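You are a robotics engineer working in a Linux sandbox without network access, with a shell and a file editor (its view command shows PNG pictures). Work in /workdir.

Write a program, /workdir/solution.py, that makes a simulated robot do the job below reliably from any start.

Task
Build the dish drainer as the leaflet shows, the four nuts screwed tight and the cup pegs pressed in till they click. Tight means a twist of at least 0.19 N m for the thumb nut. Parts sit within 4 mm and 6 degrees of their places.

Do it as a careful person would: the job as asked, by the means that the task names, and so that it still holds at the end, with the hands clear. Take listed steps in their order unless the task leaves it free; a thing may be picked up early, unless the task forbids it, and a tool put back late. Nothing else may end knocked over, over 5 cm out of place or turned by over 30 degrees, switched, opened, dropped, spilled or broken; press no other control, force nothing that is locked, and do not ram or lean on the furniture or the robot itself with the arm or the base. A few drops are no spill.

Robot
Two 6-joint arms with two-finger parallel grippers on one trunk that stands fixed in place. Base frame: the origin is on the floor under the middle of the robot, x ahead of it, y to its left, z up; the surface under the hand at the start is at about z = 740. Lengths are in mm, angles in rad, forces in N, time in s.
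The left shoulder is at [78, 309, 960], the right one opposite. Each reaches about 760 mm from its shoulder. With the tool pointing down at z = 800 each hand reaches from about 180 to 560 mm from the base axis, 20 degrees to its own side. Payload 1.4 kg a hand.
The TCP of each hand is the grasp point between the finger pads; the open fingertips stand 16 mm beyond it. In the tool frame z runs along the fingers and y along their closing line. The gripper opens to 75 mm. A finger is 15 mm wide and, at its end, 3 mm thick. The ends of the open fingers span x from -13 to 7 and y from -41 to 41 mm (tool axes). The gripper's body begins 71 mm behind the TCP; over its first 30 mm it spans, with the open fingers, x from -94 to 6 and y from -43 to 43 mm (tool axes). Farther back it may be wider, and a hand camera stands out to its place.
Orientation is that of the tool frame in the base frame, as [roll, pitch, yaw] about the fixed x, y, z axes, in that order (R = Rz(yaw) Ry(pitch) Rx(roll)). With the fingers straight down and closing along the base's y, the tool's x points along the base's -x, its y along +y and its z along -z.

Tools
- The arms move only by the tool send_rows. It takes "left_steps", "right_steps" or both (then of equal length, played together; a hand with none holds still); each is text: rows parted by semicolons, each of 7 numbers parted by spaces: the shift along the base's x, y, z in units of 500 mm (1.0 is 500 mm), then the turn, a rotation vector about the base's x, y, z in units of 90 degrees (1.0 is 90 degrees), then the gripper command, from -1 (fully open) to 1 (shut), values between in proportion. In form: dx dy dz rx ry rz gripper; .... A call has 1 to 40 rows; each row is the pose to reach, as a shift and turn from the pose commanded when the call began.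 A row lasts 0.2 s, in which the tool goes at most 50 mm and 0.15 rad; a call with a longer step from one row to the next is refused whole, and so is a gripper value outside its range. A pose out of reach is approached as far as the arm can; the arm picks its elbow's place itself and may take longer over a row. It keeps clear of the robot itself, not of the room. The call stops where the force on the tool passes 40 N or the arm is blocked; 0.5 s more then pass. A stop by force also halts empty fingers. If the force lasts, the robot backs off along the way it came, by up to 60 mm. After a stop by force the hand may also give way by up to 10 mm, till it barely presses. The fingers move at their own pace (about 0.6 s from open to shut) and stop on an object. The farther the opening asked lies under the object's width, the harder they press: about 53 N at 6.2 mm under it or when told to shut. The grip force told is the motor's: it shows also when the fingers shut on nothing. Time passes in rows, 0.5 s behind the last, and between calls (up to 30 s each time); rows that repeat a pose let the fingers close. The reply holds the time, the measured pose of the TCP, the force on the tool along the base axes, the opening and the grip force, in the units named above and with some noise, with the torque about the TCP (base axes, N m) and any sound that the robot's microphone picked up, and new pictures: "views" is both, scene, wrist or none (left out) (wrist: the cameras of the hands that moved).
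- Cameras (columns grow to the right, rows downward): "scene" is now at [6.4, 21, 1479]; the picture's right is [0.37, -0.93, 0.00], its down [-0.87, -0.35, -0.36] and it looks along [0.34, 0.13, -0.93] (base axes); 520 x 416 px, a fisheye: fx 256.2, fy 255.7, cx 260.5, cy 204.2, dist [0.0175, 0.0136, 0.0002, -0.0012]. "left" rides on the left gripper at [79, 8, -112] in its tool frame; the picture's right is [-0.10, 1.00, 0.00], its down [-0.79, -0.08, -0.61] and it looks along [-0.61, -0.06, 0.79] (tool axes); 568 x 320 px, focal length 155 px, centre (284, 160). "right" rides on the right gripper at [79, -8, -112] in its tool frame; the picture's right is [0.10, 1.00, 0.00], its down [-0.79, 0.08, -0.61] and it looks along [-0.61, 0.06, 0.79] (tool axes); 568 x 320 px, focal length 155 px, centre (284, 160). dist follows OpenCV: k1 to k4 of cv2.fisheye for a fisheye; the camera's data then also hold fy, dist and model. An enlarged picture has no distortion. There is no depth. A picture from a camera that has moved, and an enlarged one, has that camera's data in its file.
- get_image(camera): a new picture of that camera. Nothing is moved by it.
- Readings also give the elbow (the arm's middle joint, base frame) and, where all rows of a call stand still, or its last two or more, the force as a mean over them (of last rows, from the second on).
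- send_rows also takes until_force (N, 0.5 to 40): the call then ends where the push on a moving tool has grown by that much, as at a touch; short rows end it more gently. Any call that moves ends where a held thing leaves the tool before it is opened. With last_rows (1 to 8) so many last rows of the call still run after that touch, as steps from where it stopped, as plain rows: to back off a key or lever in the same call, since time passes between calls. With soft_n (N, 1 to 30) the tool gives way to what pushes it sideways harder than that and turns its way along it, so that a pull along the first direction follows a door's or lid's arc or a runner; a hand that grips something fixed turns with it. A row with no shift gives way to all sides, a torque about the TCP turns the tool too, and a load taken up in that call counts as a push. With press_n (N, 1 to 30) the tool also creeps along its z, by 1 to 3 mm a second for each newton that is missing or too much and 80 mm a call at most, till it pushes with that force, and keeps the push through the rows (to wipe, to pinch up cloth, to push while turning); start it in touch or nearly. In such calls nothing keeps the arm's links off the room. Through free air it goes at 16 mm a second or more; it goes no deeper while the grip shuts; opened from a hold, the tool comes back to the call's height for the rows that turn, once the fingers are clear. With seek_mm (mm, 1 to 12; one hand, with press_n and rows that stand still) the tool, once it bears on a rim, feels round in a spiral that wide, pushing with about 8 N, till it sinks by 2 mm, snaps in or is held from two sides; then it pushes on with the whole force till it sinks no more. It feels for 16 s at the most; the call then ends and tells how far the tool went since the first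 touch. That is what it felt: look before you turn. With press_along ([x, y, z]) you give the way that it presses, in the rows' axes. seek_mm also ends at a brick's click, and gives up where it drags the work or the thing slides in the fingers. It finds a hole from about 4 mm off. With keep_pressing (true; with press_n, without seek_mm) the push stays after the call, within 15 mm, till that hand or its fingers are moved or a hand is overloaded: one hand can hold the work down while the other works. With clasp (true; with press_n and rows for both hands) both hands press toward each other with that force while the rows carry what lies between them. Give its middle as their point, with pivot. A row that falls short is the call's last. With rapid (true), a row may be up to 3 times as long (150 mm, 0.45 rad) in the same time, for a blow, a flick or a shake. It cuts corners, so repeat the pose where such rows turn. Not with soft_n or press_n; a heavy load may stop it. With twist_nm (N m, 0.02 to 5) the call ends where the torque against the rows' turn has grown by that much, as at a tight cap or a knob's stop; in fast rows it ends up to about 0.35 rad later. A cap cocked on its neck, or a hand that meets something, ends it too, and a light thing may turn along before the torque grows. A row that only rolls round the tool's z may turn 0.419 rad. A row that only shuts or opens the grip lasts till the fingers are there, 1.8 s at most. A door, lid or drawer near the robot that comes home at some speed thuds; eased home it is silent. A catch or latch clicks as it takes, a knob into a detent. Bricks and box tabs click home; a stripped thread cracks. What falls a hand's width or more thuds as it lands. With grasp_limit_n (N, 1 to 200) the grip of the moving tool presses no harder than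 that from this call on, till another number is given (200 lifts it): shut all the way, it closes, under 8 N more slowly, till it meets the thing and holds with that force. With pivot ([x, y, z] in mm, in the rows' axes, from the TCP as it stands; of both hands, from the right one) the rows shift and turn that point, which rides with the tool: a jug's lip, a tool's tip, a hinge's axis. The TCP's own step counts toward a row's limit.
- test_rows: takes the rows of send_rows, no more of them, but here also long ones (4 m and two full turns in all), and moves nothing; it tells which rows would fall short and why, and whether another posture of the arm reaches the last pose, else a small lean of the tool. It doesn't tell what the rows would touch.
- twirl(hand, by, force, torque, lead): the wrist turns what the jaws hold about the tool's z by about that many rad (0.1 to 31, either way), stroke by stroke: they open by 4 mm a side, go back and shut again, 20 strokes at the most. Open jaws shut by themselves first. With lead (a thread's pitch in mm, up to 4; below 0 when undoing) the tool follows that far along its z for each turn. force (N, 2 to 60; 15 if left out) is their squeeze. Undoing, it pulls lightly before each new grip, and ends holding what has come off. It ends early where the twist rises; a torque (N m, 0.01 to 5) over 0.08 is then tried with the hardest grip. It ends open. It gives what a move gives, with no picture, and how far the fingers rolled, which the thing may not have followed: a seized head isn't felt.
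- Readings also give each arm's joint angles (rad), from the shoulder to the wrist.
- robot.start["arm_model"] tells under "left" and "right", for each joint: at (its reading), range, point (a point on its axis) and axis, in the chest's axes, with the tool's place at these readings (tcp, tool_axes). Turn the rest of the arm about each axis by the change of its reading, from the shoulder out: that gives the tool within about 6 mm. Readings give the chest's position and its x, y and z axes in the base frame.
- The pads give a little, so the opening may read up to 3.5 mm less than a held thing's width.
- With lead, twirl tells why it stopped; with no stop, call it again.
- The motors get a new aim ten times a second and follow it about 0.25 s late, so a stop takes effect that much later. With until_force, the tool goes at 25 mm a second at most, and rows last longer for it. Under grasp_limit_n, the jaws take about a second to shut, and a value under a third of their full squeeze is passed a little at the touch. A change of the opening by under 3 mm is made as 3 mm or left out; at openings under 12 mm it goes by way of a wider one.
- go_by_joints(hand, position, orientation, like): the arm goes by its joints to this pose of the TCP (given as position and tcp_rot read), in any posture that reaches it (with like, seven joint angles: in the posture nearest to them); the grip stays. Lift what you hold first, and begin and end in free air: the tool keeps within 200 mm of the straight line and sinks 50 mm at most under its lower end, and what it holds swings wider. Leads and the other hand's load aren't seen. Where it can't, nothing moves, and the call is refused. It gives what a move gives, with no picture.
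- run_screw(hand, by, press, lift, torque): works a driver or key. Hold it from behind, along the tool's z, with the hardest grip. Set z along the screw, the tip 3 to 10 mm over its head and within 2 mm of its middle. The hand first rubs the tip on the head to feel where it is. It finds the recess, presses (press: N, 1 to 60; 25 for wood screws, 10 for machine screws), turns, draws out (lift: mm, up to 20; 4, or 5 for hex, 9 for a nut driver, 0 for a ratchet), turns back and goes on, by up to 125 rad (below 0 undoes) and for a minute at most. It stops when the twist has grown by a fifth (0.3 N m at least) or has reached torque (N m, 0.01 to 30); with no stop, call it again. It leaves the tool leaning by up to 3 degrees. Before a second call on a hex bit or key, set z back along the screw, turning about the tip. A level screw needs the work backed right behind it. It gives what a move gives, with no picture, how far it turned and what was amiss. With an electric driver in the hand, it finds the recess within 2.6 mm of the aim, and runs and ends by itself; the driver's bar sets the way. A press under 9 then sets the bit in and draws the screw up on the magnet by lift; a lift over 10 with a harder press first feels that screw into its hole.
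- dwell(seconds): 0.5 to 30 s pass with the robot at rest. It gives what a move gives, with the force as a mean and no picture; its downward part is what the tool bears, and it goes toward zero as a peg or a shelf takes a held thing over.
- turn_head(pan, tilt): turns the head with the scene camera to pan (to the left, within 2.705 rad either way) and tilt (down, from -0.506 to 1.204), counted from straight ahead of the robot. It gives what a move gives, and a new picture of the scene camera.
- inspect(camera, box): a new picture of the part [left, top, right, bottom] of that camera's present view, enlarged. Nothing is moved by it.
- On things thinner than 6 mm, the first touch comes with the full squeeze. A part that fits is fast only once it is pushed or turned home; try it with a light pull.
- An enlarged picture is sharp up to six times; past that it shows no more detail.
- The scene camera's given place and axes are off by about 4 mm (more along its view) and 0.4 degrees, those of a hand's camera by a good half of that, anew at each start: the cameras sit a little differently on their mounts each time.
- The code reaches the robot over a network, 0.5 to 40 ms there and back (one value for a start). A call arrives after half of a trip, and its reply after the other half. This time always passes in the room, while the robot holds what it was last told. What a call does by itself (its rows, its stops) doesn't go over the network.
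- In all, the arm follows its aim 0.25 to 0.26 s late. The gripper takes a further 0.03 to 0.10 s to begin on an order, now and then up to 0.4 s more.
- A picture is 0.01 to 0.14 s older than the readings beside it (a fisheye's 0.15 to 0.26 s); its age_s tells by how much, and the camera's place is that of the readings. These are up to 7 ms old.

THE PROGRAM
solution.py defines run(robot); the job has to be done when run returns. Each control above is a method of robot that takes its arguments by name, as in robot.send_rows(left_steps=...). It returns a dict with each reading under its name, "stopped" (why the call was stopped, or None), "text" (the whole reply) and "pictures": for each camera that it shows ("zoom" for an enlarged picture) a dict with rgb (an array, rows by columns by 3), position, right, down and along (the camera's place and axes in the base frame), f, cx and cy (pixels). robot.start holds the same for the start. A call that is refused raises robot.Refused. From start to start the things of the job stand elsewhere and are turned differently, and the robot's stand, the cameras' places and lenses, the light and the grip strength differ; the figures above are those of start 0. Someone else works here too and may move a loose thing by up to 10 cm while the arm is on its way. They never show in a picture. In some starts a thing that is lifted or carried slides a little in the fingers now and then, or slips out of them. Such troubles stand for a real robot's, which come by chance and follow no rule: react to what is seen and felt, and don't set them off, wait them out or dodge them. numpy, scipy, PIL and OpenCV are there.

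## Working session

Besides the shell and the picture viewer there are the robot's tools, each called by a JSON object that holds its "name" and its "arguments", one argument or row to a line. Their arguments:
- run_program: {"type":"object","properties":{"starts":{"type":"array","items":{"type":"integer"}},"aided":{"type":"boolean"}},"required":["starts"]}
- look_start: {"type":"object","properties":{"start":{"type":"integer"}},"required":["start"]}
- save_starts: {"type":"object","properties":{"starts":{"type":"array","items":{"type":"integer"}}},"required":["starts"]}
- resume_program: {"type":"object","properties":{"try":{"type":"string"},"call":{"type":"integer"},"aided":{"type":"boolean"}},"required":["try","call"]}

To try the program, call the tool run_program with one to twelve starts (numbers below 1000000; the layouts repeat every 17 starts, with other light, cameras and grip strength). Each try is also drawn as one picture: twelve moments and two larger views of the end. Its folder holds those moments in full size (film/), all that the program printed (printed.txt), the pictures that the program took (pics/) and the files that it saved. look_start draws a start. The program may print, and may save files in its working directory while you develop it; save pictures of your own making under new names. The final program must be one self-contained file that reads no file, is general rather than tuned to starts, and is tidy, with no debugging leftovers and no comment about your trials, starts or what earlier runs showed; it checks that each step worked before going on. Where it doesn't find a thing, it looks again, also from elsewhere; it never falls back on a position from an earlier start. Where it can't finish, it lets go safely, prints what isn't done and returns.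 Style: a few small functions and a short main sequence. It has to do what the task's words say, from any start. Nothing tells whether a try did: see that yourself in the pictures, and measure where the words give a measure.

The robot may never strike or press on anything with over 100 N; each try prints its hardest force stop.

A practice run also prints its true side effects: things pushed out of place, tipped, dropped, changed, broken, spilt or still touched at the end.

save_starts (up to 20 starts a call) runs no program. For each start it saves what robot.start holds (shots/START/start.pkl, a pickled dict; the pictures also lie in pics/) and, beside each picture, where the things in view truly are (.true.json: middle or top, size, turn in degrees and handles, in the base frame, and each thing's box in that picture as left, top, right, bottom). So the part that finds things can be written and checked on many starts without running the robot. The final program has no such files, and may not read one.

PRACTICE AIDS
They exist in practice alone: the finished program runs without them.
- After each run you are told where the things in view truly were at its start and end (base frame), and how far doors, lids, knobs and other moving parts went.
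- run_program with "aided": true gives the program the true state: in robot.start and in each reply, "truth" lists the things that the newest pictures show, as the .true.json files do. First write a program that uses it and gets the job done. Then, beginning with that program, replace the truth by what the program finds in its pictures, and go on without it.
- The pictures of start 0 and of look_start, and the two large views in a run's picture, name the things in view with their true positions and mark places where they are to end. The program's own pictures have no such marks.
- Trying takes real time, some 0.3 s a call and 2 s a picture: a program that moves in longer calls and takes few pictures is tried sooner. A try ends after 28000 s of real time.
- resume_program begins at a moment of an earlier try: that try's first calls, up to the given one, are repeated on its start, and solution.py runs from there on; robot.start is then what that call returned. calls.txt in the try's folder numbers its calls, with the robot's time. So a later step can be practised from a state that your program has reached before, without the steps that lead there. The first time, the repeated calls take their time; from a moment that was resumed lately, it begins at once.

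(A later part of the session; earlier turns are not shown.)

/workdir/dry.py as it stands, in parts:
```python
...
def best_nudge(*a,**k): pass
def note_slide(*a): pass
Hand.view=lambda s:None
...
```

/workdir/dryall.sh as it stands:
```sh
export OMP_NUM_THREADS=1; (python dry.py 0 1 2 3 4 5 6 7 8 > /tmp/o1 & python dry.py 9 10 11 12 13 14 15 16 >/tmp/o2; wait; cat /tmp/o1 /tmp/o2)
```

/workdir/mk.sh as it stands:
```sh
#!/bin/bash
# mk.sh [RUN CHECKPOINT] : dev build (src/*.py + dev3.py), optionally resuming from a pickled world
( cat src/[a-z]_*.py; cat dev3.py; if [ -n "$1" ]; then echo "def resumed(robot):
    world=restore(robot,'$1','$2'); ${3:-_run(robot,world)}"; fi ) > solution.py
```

```bash
cd /workdir && cat src/h_skills.py dev3.py
```

```text
# ---------------------------------------------------------------- handling the parts

def look(world, hand, view, traced, slack, spots):
    """Fits some bodies to a view of the hand's camera and to enlargements of some spots (body, points)."""
    scene, slack = world.scene(), [loose(hand.wrist, 1.5 * PLAY)] + slack
    fit([view], traced, slack, scene, (4, 3, 2), 3)
    views = [view] + [v for v in (enlarge(world.robot, hand.name, view, apply(b.pose, p)) for b, p in spots) if v]
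    share, _ = fit(views, traced, slack, scene, (5, 3, 2))
    hand.keep_play()
    debug("  look", {b.kind: round(float(s), 2) for b, s in share.items()}, *[f"{b.kind}:{gap(T, b.local) * K}" for b, T, _ in slack])  # DEV
    snap(views, traced, world, traced[0].kind)  # DEV
    return share


def around(body):
    return body, skin(body.kind)


def root_of(body):
    return body if body.parent is None else root_of(body.parent)


def landmarks(world, body):
    """The thing on the table that a body rides on, and the large parts built onto that."""
    root = root_of(body)
    return [b for b in world.family(root) if b is root or b.kind in ("rail", "pot")]


def lose(world, part):
    part.put(part.pose)
    world.lost.add(part)
    world.untight = [nut for nut in world.untight if nut is not part]


def look_at(world, hand, part, search_mm, search_rad=0.06):
    """Finds exactly where a standing part is."""
    root, *others = landmarks(world, part)
    own = [part] if part.solids and part is not root else []
    others = [b for b in others if b is not part]
    slack = [loose(b, 0.7, 0.7, 0.5, 0.01, 0.04, 0.01) for b in own] + [loose(b, SNUG) for b in others]
    before, view, shift = part.local, hand.view(), (search_mm, search_mm // 2 * 2 + 1)
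    turn = 0 if root.kind in ROUND else (search_rad, int(search_rad * 40) * 2 + 1)
    best_nudge(view, own + [root] + others, root, lattice(shift, shift, 0, 0, 0, turn), world.scene(), spacing=3)
    if "hoop" in part.kind:
        best_nudge(view, [part], part, lattice(0, 0, 0, 0, (0.08, 17), 0), world.scene(), spacing=3)
    if part.kind == "divider" and part is root:
        trials = [nudged(part.local, step) for step in lattice((2, 3), (2, 3), 0, 0, 0, (0.7, 11))]
        part.local = max(trials, key=lambda pose: support(view, part, pose, world.scene()))
    share = look(world, hand, view, own + [root] + others, [sliding(root, 4, 0.05)] + slack, [around((own + [root])[0])])
    if max(share[b] for b in [root] + others) < 0.4:
        world.lost |= {root} - {world.base}
        raise Trouble(f"the {root.kind} is not where it was")
    world.unseen[part] = world.unseen[part] + 1 if own and share[part] < 0.4 else 0
    if world.unseen[part] > 2:
        lose(world, part)
    if world.unseen[part]:
        part.local = before
        raise Trouble(f"the {part.kind} is not seen where it was")


def come_down(hand, pose):
    """Brings the open fingers down to a pose, or as near as they get without bearing on anything."""
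    idle = hand.force[2]
    hand.settle(pose)
    if hand.force[2] - idle > 5:
        debug("  touch", hand.force, hand.pose[2, 3] - pose[2, 3])  # DEV
        hand.relax(1)
    if norm((hand.pose - pose)[:3, 3]) > 6:
        raise Trouble(f"something is in the way of the {hand.name} hand")


def approach(world, hand, part, pose):
    """Finds a part, and brings the open fingers round it: to a pose that moves with it."""
    grip, on_part = GRIPS[part.kind], inv(part.pose) @ pose
    travel(world, hand, raised(pose, grip.lift + 10), grip.opening)
    for height, search_mm in ((18, 16), (0, 4)):
        look_at(world, hand, part, search_mm)
        come_down(hand, raised(part.pose @ on_part, height))
    debug("  there", part.kind, hand.force, gap(part.pose @ on_part, hand.pose) * K)  # DEV


def close(hand, newtons):
    hand.set_opening(0, grasp_limit_n=newtons)
    hand.send([hand.aim] * (4 if newtons < 10 else 2))


def take(world, plan):
    """Grips a part and lifts it clear of its seat. One that sticks or sits askew is set down again."""
    hand, part, grip = plan.hand, plan.part, GRIPS[plan.part.kind]
    approach(world, hand, part, plan.take)
    close(hand, 8)
    hand.pinch.local, hand.snapped, hand.origin = frame(PAD), False, (part.local, part.parent)
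    hand.seat = inv(plan.hold @ frame(PAD))
    hand.held, part.parent, part.local = part, hand.pinch, hand.seat
    hand.set_opening(0, grasp_limit_n=200)
    start = hand.pose
    hand.go(raised(start, grip.lift), 10, hold=3)
    debug("  lifted", part.kind, hand.opening, hand.force, "%.1f" % (hand.aim - hand.read)[2, 3])  # DEV
    if hand.opening > grip.width + 3 or (hand.aim - hand.read)[2, 3] > 14:
        hand.go(start, 6)
        release(world, hand, *hand.origin)
        raise Trouble(f"the {part.kind} does not come away cleanly")


def foot_of(part):
    return skin(part.kind)[skin(part.kind)[:, 2] < 25]


def note_slide(world, hand, view):
    """Finds whether the held part has slid down in the fingers. If so, that is its seat from now on."""
    part, before, scene = hand.held, hand.pinch.local, world.scene()
    points = apply(part.pose, skin(part.kind))
    points = points[norm(points - hand.pinch.place) < 45]
    view = enlarge(world.robot, hand.name, view, [points + 8 * UP, points - SLIDE * UP]) or view
    unmoved = support(view, part, part.pose, scene)
    best_nudge(view, [part], hand.pinch, np.outer(np.arange(-SLIDE, 9), np.r_[hand.pinch.pose[2, :3], 0, 0, 0]), scene, 2.5, 2)
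    debug("  slide", gap(before, hand.pinch.local)[:3], "%.2f %.2f" % (unmoved, support(view, part, part.pose, scene)))  # DEV
    if norm(gap(before, hand.pinch.local)) > 3.5 and support(view, part, part.pose, scene) > max(0.3, 0.8 * unmoved):
        correct_depth(hand, 0)
    else:
        hand.pinch.local = before


def sight(world, hand, parent, wide):
    """Finds how the held part sits in the fingers, and where the thing is that it goes into."""
    part, view, neighbours = hand.held, hand.view(), landmarks(world, parent) if parent else []
    edge_on = "hoop" in part.kind
    slack = [(hand.pinch, frame(PAD), [1.5, 0.3, 1.5, 0.008, 0.001 if edge_on else 0.04, 0.008])]
    slack += [sliding(parent, 1.5, 0.01)] + [loose(b, SNUG) for b in neighbours[1:]] if parent else []
    if wide:
        note_slide(world, hand, view)
    if wide and not edge_on:
        best_nudge(view, [part], hand.pinch, lattice((6, 9), 0, (3, 5), 0, (0.12, 9), 0), world.scene(), spacing=3)
    if wide and parent:
        best_nudge(view, neighbours, parent, lattice((14, 15), (14, 15), 0, 0, 0, (0.03, 5)), world.scene(), spacing=3)
    spots = [around(part)] if part.kind in ("rail", "nut") else [(part, np.vstack([foot_of(part), foot_of(part) - 20 * UP]))]
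    share = look(world, hand, view, [part] + neighbours, slack, spots)
    if share[part] < 0.3 or max([share[b] for b in neighbours], default=1) < 0.4:
        hand.pinch.local, part.local = frame(PAD), hand.seat
        raise Trouble(f"the {part.kind} or its place is not to be seen")


def shaken(T, about, row, size):
    """A pose on a rosette round T, of that size in mm."""
    way = size * np.sin(1.257 * row) * np.array([np.cos(0.27 * row), np.sin(0.27 * row), 0])
    return shifted(turned(T, UP * 0.005 * size * np.sin(1.7 * row), about), way)


def line_up(world, hand, goal, parent):
    """Aims the held part at a pose on a parent, going by what the camera sees of both.
    A fading shake frees the joints each time, so that the mean of what they leave can be taken out."""
    part, left = hand.held, []
    for i in range(6):
        sight(world, hand, parent, i == 0)
        target = parent.pose @ goal if parent else goal
        miss = norm(apply(target, foot_of(part)) - apply(part.pose, foot_of(part))).max()
        debug("  miss", gap(target, part.pose) * K)  # DEV
        left += [gap(hand.aim, hand.read)] * (i > 0)
        aim = hand.reading_at(target @ inv(part.pose) @ hand.pose)
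        hand.slide(nudged(aim, -np.mean(left, 0)) if left else aim, 8, hold=0)
        if not parent or (i > 1 and miss < 3):
            return
        hand.send([shaken(hand.aim, part.place, row + 6 * i, 3 - 0.3 * row) for row in range(11)])


def lower(hand, floor, shake):
    """Lowers the part till it rests, shaking it where it enters or sticks."""
    part, level, rows = hand.held, hand.aim, itertools.count()
    top, idle, depth, stuck = part.place[2], hand.force[2], 0, 0
    while stuck < (6 if shake else 2):
        before = part.place[2]
        entering = shake and depth < 9
        end = top - before + (4 if entering or stuck else np.clip(before - floor, 4, 6))
        path = np.linspace(end - 4.5 if stuck else depth, end, 13 if entering or (shake and stuck) else 3)[1:]
        sizes = shake * (len(path) > 2) * np.minimum(np.arange(len(path))[::-1] / 2, 1)
        hand.send([shaken(raised(level, -z), part.place, next(rows), size) for z, size in zip(path, sizes)])
        depth, stuck = end, stuck + 1 if before - part.place[2] < 1.2 or hand.force[2] - idle > 6 else 0
        debug("  lower %.1f" % (part.place[2] - floor), stuck, "%.1f" % hand.force[2], end=";")  # DEV
        if stuck and part.place[2] - floor < (7 if part.kind == "peg" else 3.5):
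            break
    debug()  # DEV


def correct_depth(hand, error):
    """A picture tells the way to the held part better than its distance. A touch has shown its height to be out by so much."""
    part = hand.held
    ray = part.place - hand.camera.place
    pose = shifted(part.pose, -error * ray / ray[2])
    hand.pinch.local = frame(PAD)
    part.put(pose, hand.pinch)


def let_go(hand):
    """Opens the fingers by stages, so that a part has come to rest before it is free to tip, and lifts them."""
    hand.relax(-1)
    close(hand, 2)
    for _ in range(2):
        hand.set_opening(hand.opening + 3.4)
    hand.go(raised(hand.pose, 22), 8)


def release(world, hand, pose, parent):
    part = hand.held
    if parent is world.base and (part.kind == "nut" or (part.kind == "peg" and not hand.snapped)):
        world.untight.append(part)
    part.parent, part.local, hand.held = parent, pose, None
    let_go(hand)


def insert(world, hand, goal, parent):
    """Lowers the held part into its place. Where it comes to rest on the rim instead, that tells how to aim better.
    A nut is first set on the tip of its stud on purpose, since seat and tip lie too close together to tell apart."""
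    part, grip = hand.held, GRIPS[hand.held.kind]
    floor = (parent.pose @ goal)[2, 3]
    for aside, farther in [(6, 0)] * (part.kind == "nut") + [(0, mm) for mm in (0, 0, 0, 2.5, -2.5, 5, -5)]:
        ahead = unit((part.place - hand.camera.place) * (1, 1, 0)) @ parent.pose[:3, :3]
        line_up(world, hand, shifted(goal, grip.entry * UP + farther * ahead + aside * np.cross(UP, ahead)), parent)
        correct_depth(hand, 0)
        lower(hand, *((floor + grip.rim, 0) if aside else (floor, 3)))
        if part.kind == "peg" and hand.snapped:
            return
        sight(world, hand, parent, True)
        debug("  seated", aside, farther, gap(parent.pose @ goal, part.pose) * K)  # DEV
        *across, height = part.place - (parent.pose @ goal)[:3, 3]
        if not aside and height < grip.seated and norm(across) < 6 and np.ptp(apply(part.pose, foot_of(part) * (1, 1, 0))[:, 2]) < 7.5:
            return
        if grip.rim and abs(height - grip.rim) < 8:
            correct_depth(hand, height - grip.rim)
        hand.go(raised(hand.pose, floor + grip.entry + 4 - part.place[2]), 6)
    if hand.origin[1] is None:
        hand.errand = hand.origin
        give(world, hand, *hand.errand)
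        lose(world, part)
    raise Trouble(f"the {part.kind} does not go into its place")


def give(world, hand, goal, parent):
    """Sets the held part into its place on a parent, or onto the table."""
    part, grip = hand.held, GRIPS[hand.held.kind]
    entry = grip.entry if parent else 12
    variants = goal @ turns_of(part.kind)
    poses = (parent.pose if parent else np.eye(4)) @ variants @ inv(part.pose) @ hand.pose
    cost = Room(world).cost(hand, poses, grip.width + 6, entry + 8)
    goal = variants[cost.argmin()]
    travel(world, hand, raised(poses[cost.argmin()], entry + 11))
    if parent:
        insert(world, hand, goal, parent)
    else:
        line_up(world, hand, raised(goal, entry), None)
        lower(hand, goal[2, 3], 0)
    if part.kind == "peg" and parent:
        push_home(hand)
    release(world, hand, goal, parent)
    look_at(world, hand, part, 4)
    if parent:
        part.local = goal


def carry(world, plan, goal, parent):
    plan.hand.errand = goal, parent
    take(world, plan)
    give(world, plan.hand, goal, parent)


def back_off(world, hand):
    """After a setback: notes what has slipped, lets go of what is not being carried, and lifts the hand."""
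    part = hand.held
    if part and hand.opening < THINNEST:
        hand.held, place = None, part.place
        part.local, part.parent = hand.origin
        if norm((part.place - place)[:2]) > 15:
            lose(world, part)
    hand.relax()
    if not hand.held and hand.grip > 0.9:
        hand.set_opening(hand.opening + 8)
    for height in (40, 25, 10):
        if hand.pose[2, 3] < TABLE_Z + 150 and np.isfinite(strain(hand.joints_to(raised(hand.pose, height)), 0.02)):
            return hand.go(raised(hand.pose, height), 8)


def push_home(hand):
    """Pushes the gripped peg straight down, harder and harder, till it clicks."""
    start = apply(hand.read, PAD)
    for _ in range(12):
        if not hand.snapped and hand.force[2] < 30:
            hand.push(-3.5 * UP, (start - apply(hand.read, PAD)) * (0.7, 0.7, 0))
            debug("  press", apply(hand.read, PAD) - start, hand.force, hand.snapped)  # DEV


def press(world, peg):
    """Grips a peg afresh that stands in its socket, and pushes it home."""
    plan = plan_transfer(Room(world, [peg]), world.hands, peg, peg.pose)
    if not plan.hand:
        raise Trouble("there is no room to press a peg")
    approach(world, plan.hand, peg, plan.take)
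    plan.hand.snapped = False
    close(plan.hand, 8)
    close(plan.hand, 200)
    push_home(plan.hand)
    let_go(plan.hand)
    if not plan.hand.snapped:
        raise Trouble("a peg does not click")


def screw(world, nut):
    """Turns a nut down its stud, stroke by stroke. Once it is snug, a slow stroke has to meet the full twist."""
    base, seat = world.base, frame((*nut.local[:2, 3], FLOOR + RAIL_HEIGHT))
    turn, snug, stops = 0.0, False, 0
    cost, hand, tilt, first, last = plan_strokes(Room(world, [nut]), world.hands, (base.pose @ seat)[:3, 3])
    debug("strokes", cost, np.degrees([tilt, first, last]))  # DEV
    if np.isinf(cost):
        raise Trouble("there is no room to turn a nut")

    def at(heading):
        return grasp(nut.place + GRIPS["nut"].height * UP, heading, tilt)

    def sweep(a, b, pace, **options):
        return hand.glide(lambda u: hand.reading_at(at(a + (b - a) * u)), pace, **options)["stopped"]

    approach(world, hand, nut, at(first))
    while turn < 60:
        close(hand, 200 if snug else 25)
        if abs(hand.opening - GRIPS["nut"].width) > 2.5:
            raise Trouble("the fingers have missed a nut")
        stopped = sweep(first, first - 0.35, 6, twist_nm=0.27) if snug else sweep(first, last, 24, twist_nm=0.2)
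        now = first - wrap(first - yaw_of(hand.pose @ frame(rotation=DOWN)) - 1) - 1
        debug("  stroke", np.degrees(first - now).round(), (hand.reply[hand.name + "_torque"][2] * 100).__round__(), "!" * bool(stopped), end=";")  # DEV
        hand.set_opening(35)
        turn += first - now
        left = max(nut.local[2, 3] - seat[2, 3] - (first - now) / (2 * np.pi), 0)
        nut.local = raised(seat, left)
        if snug:
            before = base.pose
            look_at(world, hand, nut, 8, 0.3)
            debug("  turns %.2f" % (turn / 6.283), "base", gap(before, base.pose) * K)  # DEV
            stops = stops + 1 if stopped or gap(before, base.pose)[5] < -0.06 else 0
            if stops >= (1 if left < 0.7 else 3):
                return hand.go(raised(hand.pose, 22), 10)
        snug = bool(stopped) or (not snug and left == 0)
        sweep(now, first, 24)
    raise Trouble("a nut does not get tight")


def straighten(world, hoop):
    """Looks whether a hoop leans in its holes, and if so stands it upright. Tells whether it leaned."""
    seat, plan = hoop.local, plan_transfer(Room(world, [hoop]), world.hands, hoop, hoop.pose)
    if not plan.hand:
        return False
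    hand, on_hoop = plan.hand, inv(hoop.pose) @ plan.take
    travel(world, hand, raised(plan.take, 36), GRIPS[hoop.kind].opening)
    look_at(world, hand, hoop, 8)
    leaning = abs(gap(seat, hoop.local)[4]) > 0.035
    debug("lean", hoop.kind, gap(seat, hoop.local) * K, leaning)  # DEV
    if leaning:
        come_down(hand, raised(hoop.pose @ on_hoop, 18))
        come_down(hand, hoop.pose @ on_hoop)
        close(hand, 8)
        hand.settle(world.base.pose @ seat @ on_hoop)
        let_go(hand)
    hoop.local = seat
    return leaning


def drag(world, plan, thing, shift):
    """Slides a thing over the table."""
    hand = plan.hand
    approach(world, hand, plan.part, plan.take)
    close(hand, 8)
    close(hand, 200)
    start = hand.pose
    hand.go(shifted(start, shift), 8)
    hand.settle(shifted(start, shift), within=3)
    debug("  pulled", thing.kind, hand.force, hand.opening, hand.pose[:3, 3] - start[:3, 3])  # DEV
    moved = (hand.pose - start)[:3, 3] * (1, 1, 0)
    thing.local = shifted(thing.local, moved)
    world.slid[thing] += moved
    hand.relax()
    hand.set_opening(hand.opening + 14)
    hand.go(raised(hand.pose, 25), 10)
    look_at(world, hand, thing, 16)


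def slide_aside(world, thing, shift):
    """Clears a thing's way of small things and slides it. Tells whether the way could be cleared."""
    path = distance_to(hull_mask(np.vstack([extent([thing]), extent([thing]) + shift]))) < 10
    for other in small_things(world, thing):
        if in_way(thing, shift[None], other)[0]:
            cost, plan, spot = plan_rest(world, other, avoid=path)
            if cost > 7:
                world.stuck.add(other)
                return False
            debug("rest", other.kind, other.place, spot[:3, 3], cost, plan.hand.name)  # DEV
            carry(world, plan, spot, None)
    plan = plan_drag(world, thing, shift) if shift.any() else NO_WAY
    debug("shift", shift, thing.kind, plan.cost)  # DEV
    if plan.hand:
        drag(world, plan, thing, shift)
    return True


def return_holders(world):
    """Slides the holders that were pulled aside back to near where they stood."""
    for holder in world.holders:
        way = world.slid[holder]
        shifts = np.vstack([lathe(0, 0, [(24, 0)], 12), np.zeros(3)]) - way
        cost = slide_costs(world, holder, shifts) + norm(shifts) / 100
        if norm(way) > ASTRAY and np.isfinite(cost.min()):
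            slide_aside(world, holder, shifts[cost.argmin()])


import pickle, sys, glob, traceback, time
np.set_printoptions(precision=1,suppress=True,linewidth=220)
K=np.array([1,1,1,1e3,1e3,1e3]); SHOTS=[]; LINES=[]; CALLS=[0]
TRUTH={}; SEEN=[]
def heard_text(r):
    return [l for l in r['text'].split('\n') if any(w in l.lower() for w in ('sound','click','thud','crack','heard'))]
class Count:
    def __init__(s,robot): s.r=robot; s.start=robot.start; s.Refused=robot.Refused
    def __getattr__(s,n):
        f=getattr(s.r,n)
        def g(**k):
            CALLS[0]+=1; r=f(**k); TAPE.append(r); del TAPE[:-4]
            for l in r['text'].split('\n'):
                if 'out of reach' in l: debug('SHORT',l[l.index(':'):],CALLS[0])
            for t in r.get('truth') or []: TRUTH[t['name'],tuple(np.round(np.array(t['centre'][:2])/25))]=(CALLS[0],t)
            SEEN.extend(r.get("truth") or [] if r.get("pictures") else [])
            if r.get('stopped') and 'twist_nm' not in k: debug('STOPPED',r['stopped'])
            if n=='send_rows' and heard_text(r): debug('HEARD',heard_text(r))
            return r
        return g
_dbg=open('debug.txt','w')
def debug(*a,**k): print(*a,**k,file=_dbg,flush=True)
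def snap(views,bodies,world,tag=''):
    sc=world.scene(); ims=[]
    for v in views:
        im=v.rgb.copy()
        for b in bodies:
            for p in Edges(b,v,sc,4).pixels().round().astype(int):
                if v.holds(p,0): im[p[1],p[0]]=(255,0,255)
        ims.append(im)
    im=np.hstack(ims); cv2.putText(im,f'{len(SHOTS)} {tag}',(4,14),0,.5,(255,255,0),1)
    cv2.imwrite(f's{len(SHOTS):03d}.jpg',im[...,::-1],[1,95]); debug(f'   [s{len(SHOTS)} c{CALLS[0]}]'); SHOTS.append(tag)
for _c in (Body,Solid,Hand,World): setattr(sys.modules['__main__'],_c.__name__,_c); _c.__module__='__main__'
def checkpoint(world,name):
    r=world.robot; name=name.replace(' ','_')
    for o in world.hands+[world]: o.robot=None
    pickle.dump((world,CALLS[0]),open(name+'.pkl','wb')); debug('CHECKPOINT',name,CALLS[0])
    for o in world.hands+[world]: o.robot=r
def restore(robot,run,name):
    world,CALLS[0]=pickle.load(open(glob.glob(f'/workdir/runs/{run}*/{name}.pkl')[0],'rb'))
    for o in world.hands+[world]: o.robot=robot
    for b in world.kit+[world.trunk]+[b for h in world.hands for b in h.bodies]: b.solids=SHAPES.get(b.kind,[])
    return world
_run=run
def run(robot):
    t=time.time()
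    try: (globals().get('resumed') or _run)(Count(robot))
    except Exception: debug(traceback.format_exc()); print(traceback.format_exc()[-400:])
    print('real time',round(time.time()-t))
JLOG=[]; _send=Hand.send
def _logged(self,aims,**o):
    try: return _send(self,aims,**o)
    finally: JLOG.append((CALLS[0],self.name,sys._getframe(1).f_code.co_name,[f.name for f in traceback.extract_stack()][-8:],joints_for(self.name,self.aim),self.joints,self.force,np.array(self.reply[self.name+'_torque']),self.opening,self.held and self.held.kind))
Hand.send=_logged
import atexit
_run2=run
def run(robot):
    _run2(robot); pickle.dump(JLOG,open('jlog.pkl','wb'))
def verdict(robot):
    T={}
    def add(r):
        for t in r.get('truth') or []:
            if not any(n==t['name'] and norm(np.array(c)-t['centre'])<4 for n,c in T): T[t['name'],tuple(t['centre'])]=t
    add(robot.turn_head(pan=0.0,tilt=1.0))
    B=[t for t in T.values() if t['name']=='drainer base']
    if not B: return
    B=on_table(*B[0]['centre'][:2],np.radians(B[0]['yaw']))
    for l in range(100,400,45):
        for t in (170,215,260): add(robot.inspect(camera='scene',box=[l,t,l+50,t+50]))
    names={'drainer rail':('rail',10),'thumb nut':('nut',7-THREAD),'tall hoop':('tall hoop',61),'low hoop':('low hoop',43.5),'cup peg':('peg',50),'cutlery pot':('pot',40),'pot divider':('divider',50)}
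    out=[]; ok=0
    for (n,c),t in T.items():
        if n in names:
            k,h=names[n]; p=apply(inv(B),c); d=min((p-g-h*UP for g in np.array(STEPS[k])),key=norm)
            yaw=0 if k in ROUND else np.degrees(wrap(np.radians(t['yaw'])-yaw_of(B),np.pi))
            good=norm(d)<4 and t['tilt']<6 and abs(yaw)<6; ok+=good
            out.append(f"{k[:4]} {norm(d):.1f}/{t['tilt']}"+(f"/y{yaw:.0f}" if abs(yaw)>2 else '')+('' if good else f' BAD{c}'))
    debug('VERDICT',ok,'of 17:',', '.join(o for o in out if 'BAD' not in o or ok>12))
_run3=run
def run(robot):
    _run3(robot)
    if 'truth' in robot.start: verdict(robot)
NAMES={'rail':('drainer rail',10),'nut':('thumb nut',7),'tall hoop':('tall hoop',61),'low hoop':('low hoop',43.5),'peg':('cup peg',50),'pot':('cutlery pot',40),'divider':('pot divider',50),'base':('drainer base',0),'hoop holder':('hoop holder',17),'peg holder':('peg holder',10)}
_look=look
def look(world,hand,view,traced,slack,spots):
    SEEN[:]=TAPE[-1].get('truth') or []; share=_look(world,hand,view,traced,slack,spots); part=traced[0]
    n,h=NAMES[part.kind]; c=apply(part.pose,(0,0,h)); P=[t for t in SEEN if t['name']==n]; B=[t for t in SEEN if t['name']=='drainer base']
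    if P:
        t=min(P,key=lambda t:norm(c-t['centre'])); rel=''
        if B and world.base in traced and part is not world.base:
            e=apply(inv(world.base.pose),c)-apply(inv(on_table(*B[0]['centre'][:2],np.radians(B[0]['yaw']))),t['centre']); rel=f' rel {e}'
        debug('  TRUE',part.kind,'held' if hand.held else 'stand',c-t['centre'],'tilt',t['tilt'],rel)
    return share
TAPE=[]; _rec=open('looks.pkl','wb')
Body.__getstate__=lambda s:{k:v for k,v in s.__dict__.items() if k!='solids'}
Body.__setstate__=lambda s,d:s.__dict__.update(d,solids=SHAPES.get(d['kind'],[]))
def recorded(fn):
    def g(world,*args):
        keep=world.robot,world.clutter,world.table; world.clutter=world.table=None
        for o in world.hands+[world]: o.robot=None
        blob=pickle.dumps((world,args)); _,world.clutter,world.table=keep
        for o in world.hands+[world]: o.robot=keep[0]
        TAPE.clear()
        try: return fn(world,*args)
        finally: pickle.dump((fn.__name__,CALLS[0],len(SHOTS)-1,blob,[{**r,'pictures':{n:{**p,'rgb':int(p['rgb'].sum(dtype=np.int64))} for n,p in r['pictures'].items()}} for r in TAPE]),_rec); _rec.flush()
    return g
sight=recorded(sight); look_at=recorded(look_at)
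```

```bash
cd /workdir && sed -i 's/^def note_slide(\*a): pass/def note_slide(*a): pass\ndef support(*a): return 0/' dry.py && time bash dryall.sh 2>&1 | cut -c1-420
```

```text
0 16s 983s ~nut0.4 ~nut0.8 |S(-140,-20)1.6 l0.3 l0.1 | l0.0 (0,156) r0.0 (0,156) r0.5 (0,120) r1.5 (10,156) | r0.1 r0.1 r0.0 | r1.5 r0.0 r0.0 | l0.0 l0.0 l0.0 | r0.0 | r0.9 <<the right hand cannot reach [ 623. -310.  847.] ['add_part', 'carry', 'take', 'go', 'reading_at']>> FAIL again @attempt><lambda>>get_ready>survey
Not done: divider not built in
1 16s 949s ~nut0.6 ~nut0.5 |S(-160,0)0.9 l0.4 l0.1 | l0.0 (0,156) r0.0 (0,156) r0.0 (0,132) r1.5 (10,156) | r0.1 r0.0 r0.5 | r1.5 r0.0 r0.0 | l0.0 l0.0 l0.0 | r0.7 | r0.0 <<the right hand finds no free way to [ 268. -183.  942.] ['add_part', 'carry', 'give', 'travel', 'move', 'plan_route']>> <<the right hand finds no free way to [ 110. -540. 1020.] ['park', 'move', 'plan_route']>> <<the right hand finds no free way t
2 17s 1012s ~nut0.3 ~nut0.5 |S(-160,-50)0.1 l0.4 l0.0 | r0.0 (0,96) l0.0 (10,156) l0.0 (0,156) r0.2 (0,120) | r1.2 r2.1 Xinf R1.6 hoopS(-94,3)0.0 r0.4 hoopS(69,-3)0.0 | r1.6 r0.1 r0.0 | l0.0 l0.2 l0.7 | r0.0 | r0.0
3 17s 977s ~nut0.6 |S(-110,20)0.2 l0.6 l1.6 | r0.0 (0,156) r0.0 (0,156) r0.4 (20,96) r0.8 (35,96) | Xinf R2.0 hoopS(-33,3)0.0 r1.7 Xinf R3.1 ~div0.3 hoopS(-62,6)0.0 r0.6 Xinf R1.3 hoopS(-62,6)0.0 r0.2 hoopS(133,-15)0.0 | r1.5 r0.0 r0.0 | l0.7 l0.3 l0.0 | r0.0 | r0.3
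4 17s 1011s ~nut0.4 ~nut0.7 ~nut0.8 |S(-190,-10)0.0 l0.0 l0.0 | r0.0 (0,144) l0.0 (0,156) l0.0 (0,156) l0.0 (0,144) | r1.1 r0.7 r1.0 | r1.6 r0.1 r0.0 | l0.0 l0.0 l0.0 | r0.0 | r0.0
5 15s 980s ~nut1.0 |S(-150,-40)0.0 l0.1 l1.0 | l0.0 (0,156) l0.0 (0,156) l0.3 (0,120) l0.7 (0,108) | r1.1 r1.1 Xinf R1.4 hoopS(-62,-0)0.0 r0.4 hoopS(38,0)0.0 | r1.6 r0.1 r0.0 | l0.0 l0.0 l0.1 | r0.0 | r0.0
6 16s 1013s ~nut0.5 ~nut0.9 ~nut0.9 |S(-150,-10)0.0 l0.0 l0.0 | l0.0 (0,156) l0.0 (0,156) l0.0 (0,156) l0.2 (0,156) | r0.0 r0.0 r0.0 | r0.1 r0.0 r1.5 | l0.7 l0.3 l0.0 | r1.1 | r1.1
7 16s 1010s ~nut0.6 ~nut0.5 |S(-80,-10)0.0 l0.5 l0.1 | l0.0 (10,156) l0.0 (0,156) r0.0 (0,96) l1.1 (0,120) | r0.3 r0.2 r0.1 | r1.5 r0.0 r0.0 | l0.0 l0.0 l0.0 | r0.0 | r0.0
8 16s 1056s ~pot0.6 ~nut0.9 |S(-140,-20)0.7 l0.0 l0.0 | r0.0 (0,120) r0.0 (0,144) l0.0 (0,156) l0.0 (0,156) | r2.6 r1.4 r3.5 R1.4 hoopS(-33,1)0.0 r1.2 | r1.7 r0.1 r0.0 | l0.0 l0.2 l0.7 | l0.0 | r0.0
Not done: divider not built in
9 14s 945s |S(-30,-20)inf l0.0 l0.0 | r0.0 (0,156) l0.0 (0,156) r0.2 (0,156) l1.1 (0,156) | l1.5 r1.1 r0.6 | r1.7 r0.1 r0.0 | l0.0 l0.0 l0.0 | r0.0 | r0.0 <<the right hand finds no free way to [293. -45. 942.] ['add_part', 'carry', 'give', 'travel', 'move', 'plan_route']>> <<the right hand finds no free way to [ 110. -540. 1020.] ['park', 'move', 'plan_route']>> <<the right hand finds no free way to [ 110. -540. 1020
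10 16s 1003s ~nut0.6 ~nut0.8 |S(-140,-10)0.0 l0.4 l0.1 | l0.0 (10,156) r0.0 (0,144) l0.0 (0,156) r1.1 (0,132) | r0.7 r0.4 r1.0 | r1.6 r0.1 r0.0 | l0.0 l0.0 l0.0 | r3.1 | r0.0
Not done: divider not built in
11 20s 1056s ~nut0.3 ~nut0.3 |S(-130,10)0.0 l0.1 l0.0 | r0.0 (0,156) r0.0 (0,156) r0.0 (0,156) l0.0 (0,156) | Xinf R0.8 hoopS(-24,-23)0.0 r0.6 Xinf R2.6 ~div0.3 hoopS(-62,0)0.0 r0.1 Xinf R1.0 hoopS(-33,0)0.0 r0.2 hoopS(95,23)0.0 | r1.5 r0.0 r0.0 | l0.0 l0.0 l0.0 | r1.1 | r0.0 <<the right hand finds no free way to [ 269. -127.  942.] ['add_part', 'carry', 'give', 'travel', 'move', 'plan_route']>> <<the right hand find
12 17s 1049s ~nut0.3 ~nut1.0 ~nut0.7 |S(-140,10)0.4 l0.2 l0.0 | r0.0 (0,156) l0.0 (0,156) r0.2 (0,132) l0.6 (0,144) | r0.3 r0.1 r0.2 | r1.5 r0.0 r0.0 | l0.0 l0.0 l0.3 | r0.0 | r0.0
13 13s 957s |S(-110,10)1.0 l0.0 l0.0 | l0.0 (0,156) r0.0 (0,156) r0.2 (0,156) r1.2 (0,156) | r1.3 r0.7 r1.0 | r1.6 r0.0 r0.0 | l0.0 l0.0 l0.0 | r0.4 | r0.0
14 17s 964s ~nut2.0 ~nut2.6 ~nut3.5 |S(-140,20)0.1 l1.2 l0.3 | l0.0 (0,156) l0.2 (10,156) l1.0 (0,156) l5.1 (10,144) | r1.1 r2.4 Xinf R2.1 hoopS(-42,46)0.0 r1.1 hoopS(30,-25)0.0 | r1.8 r0.1 r0.1 | l0.0 l0.0 l0.0 | r1.5 | Xinf R11.9 <<the right hand cannot reach [ 762. -390.  847.] ['add_part', 'carry', 'take', 'approach', 'come_down', 'settle', 'reading_at']>> FAIL again @attempt><lambda>>get_ready>survey
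15 16s 929s ~nut0.5 ~nut0.5 |S(-110,30)0.1 l0.3 l0.0 | r0.0 (0,156) r0.0 (0,156) l0.7 (35,108) l1.1 (28,72) | r1.5 r1.3 Xinf R1.5 hoopS(-62,0)0.0 r0.4 hoopS(38,-0)0.0 | r1.6 r0.0 r0.0 | l0.4 l0.0 l0.5 | r1.2 | r0.8 <<the right hand cannot reach [ 618. -315.  847.] ['add_part', 'carry', 'take', 'go', 'reading_at']>> FAIL again @attempt><lambda>>get_ready>survey
16 18s 1078s ~div0.5 ~nut0.4 |S(-110,20)0.7 l0.1 l0.1 | r0.0 (0,156) l0.0 (0,156) r0.9 (0,156) Xinf R2.7 hoopS(62,-2)0.0 r1.7 (0,156) hoopS(-38,2)0.0 | r0.3 r0.1 r0.1 | r1.5 r0.0 r0.0 | l0.0 l0.0 l0.0 | r0.0 | l0.3
real	2m26.655s
user	4m34.581s
sys	0m2.101s
```

```bash
cd /workdir && sed -i 's/^def support(\*a): return 0/def support(view,body,pose,scene): return -norm(gap(body.pose,pose))/' dry.py && time bash dryall.sh 2>&1 | sed 's/.*| \(.*| .*| .*\)$/\1/' | cut -c1-300; ./mk.sh && python -c "import solution"
```

```text
l0.0 l0.0 l0.0 | r0.0 | r0.9
l0.0 l0.0 l0.0 | r0.7 | r0.0
l0.0 l0.2 l0.7 | r0.0 | r0.0
l0.7 l0.3 l0.0 | r0.0 | r0.3
l0.0 l0.0 l0.0 | r0.0 | r0.0
l0.0 l0.0 l0.1 | r0.0 | r0.0
l0.7 l0.3 l0.0 | r1.1 | r1.1
l0.0 l0.0 l0.0 | r0.0 | r0.0
l0.0 l0.2 l0.7 | l0.0 | r0.0
l0.0 l0.0 l0.0 | r0.0 | r0.0
l0.0 l0.0 l0.0 | r3.1 | r0.0
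l0.0 l0.0 l0.0 | r1.1 | r0.0
l0.0 l0.0 l0.3 | r0.0 | r0.0
l0.0 l0.0 l0.0 | r0.4 | r0.0
l0.0 l0.0 l0.0 | r1.5 | Xinf R11.9 r1.0
l0.4 l0.0 l0.5 | r1.2 | r0.8
l0.0 l0.0 l0.0 | r0.0 | l0.3
real	2m20.137s
user	4m22.058s
sys	0m1.912s
```

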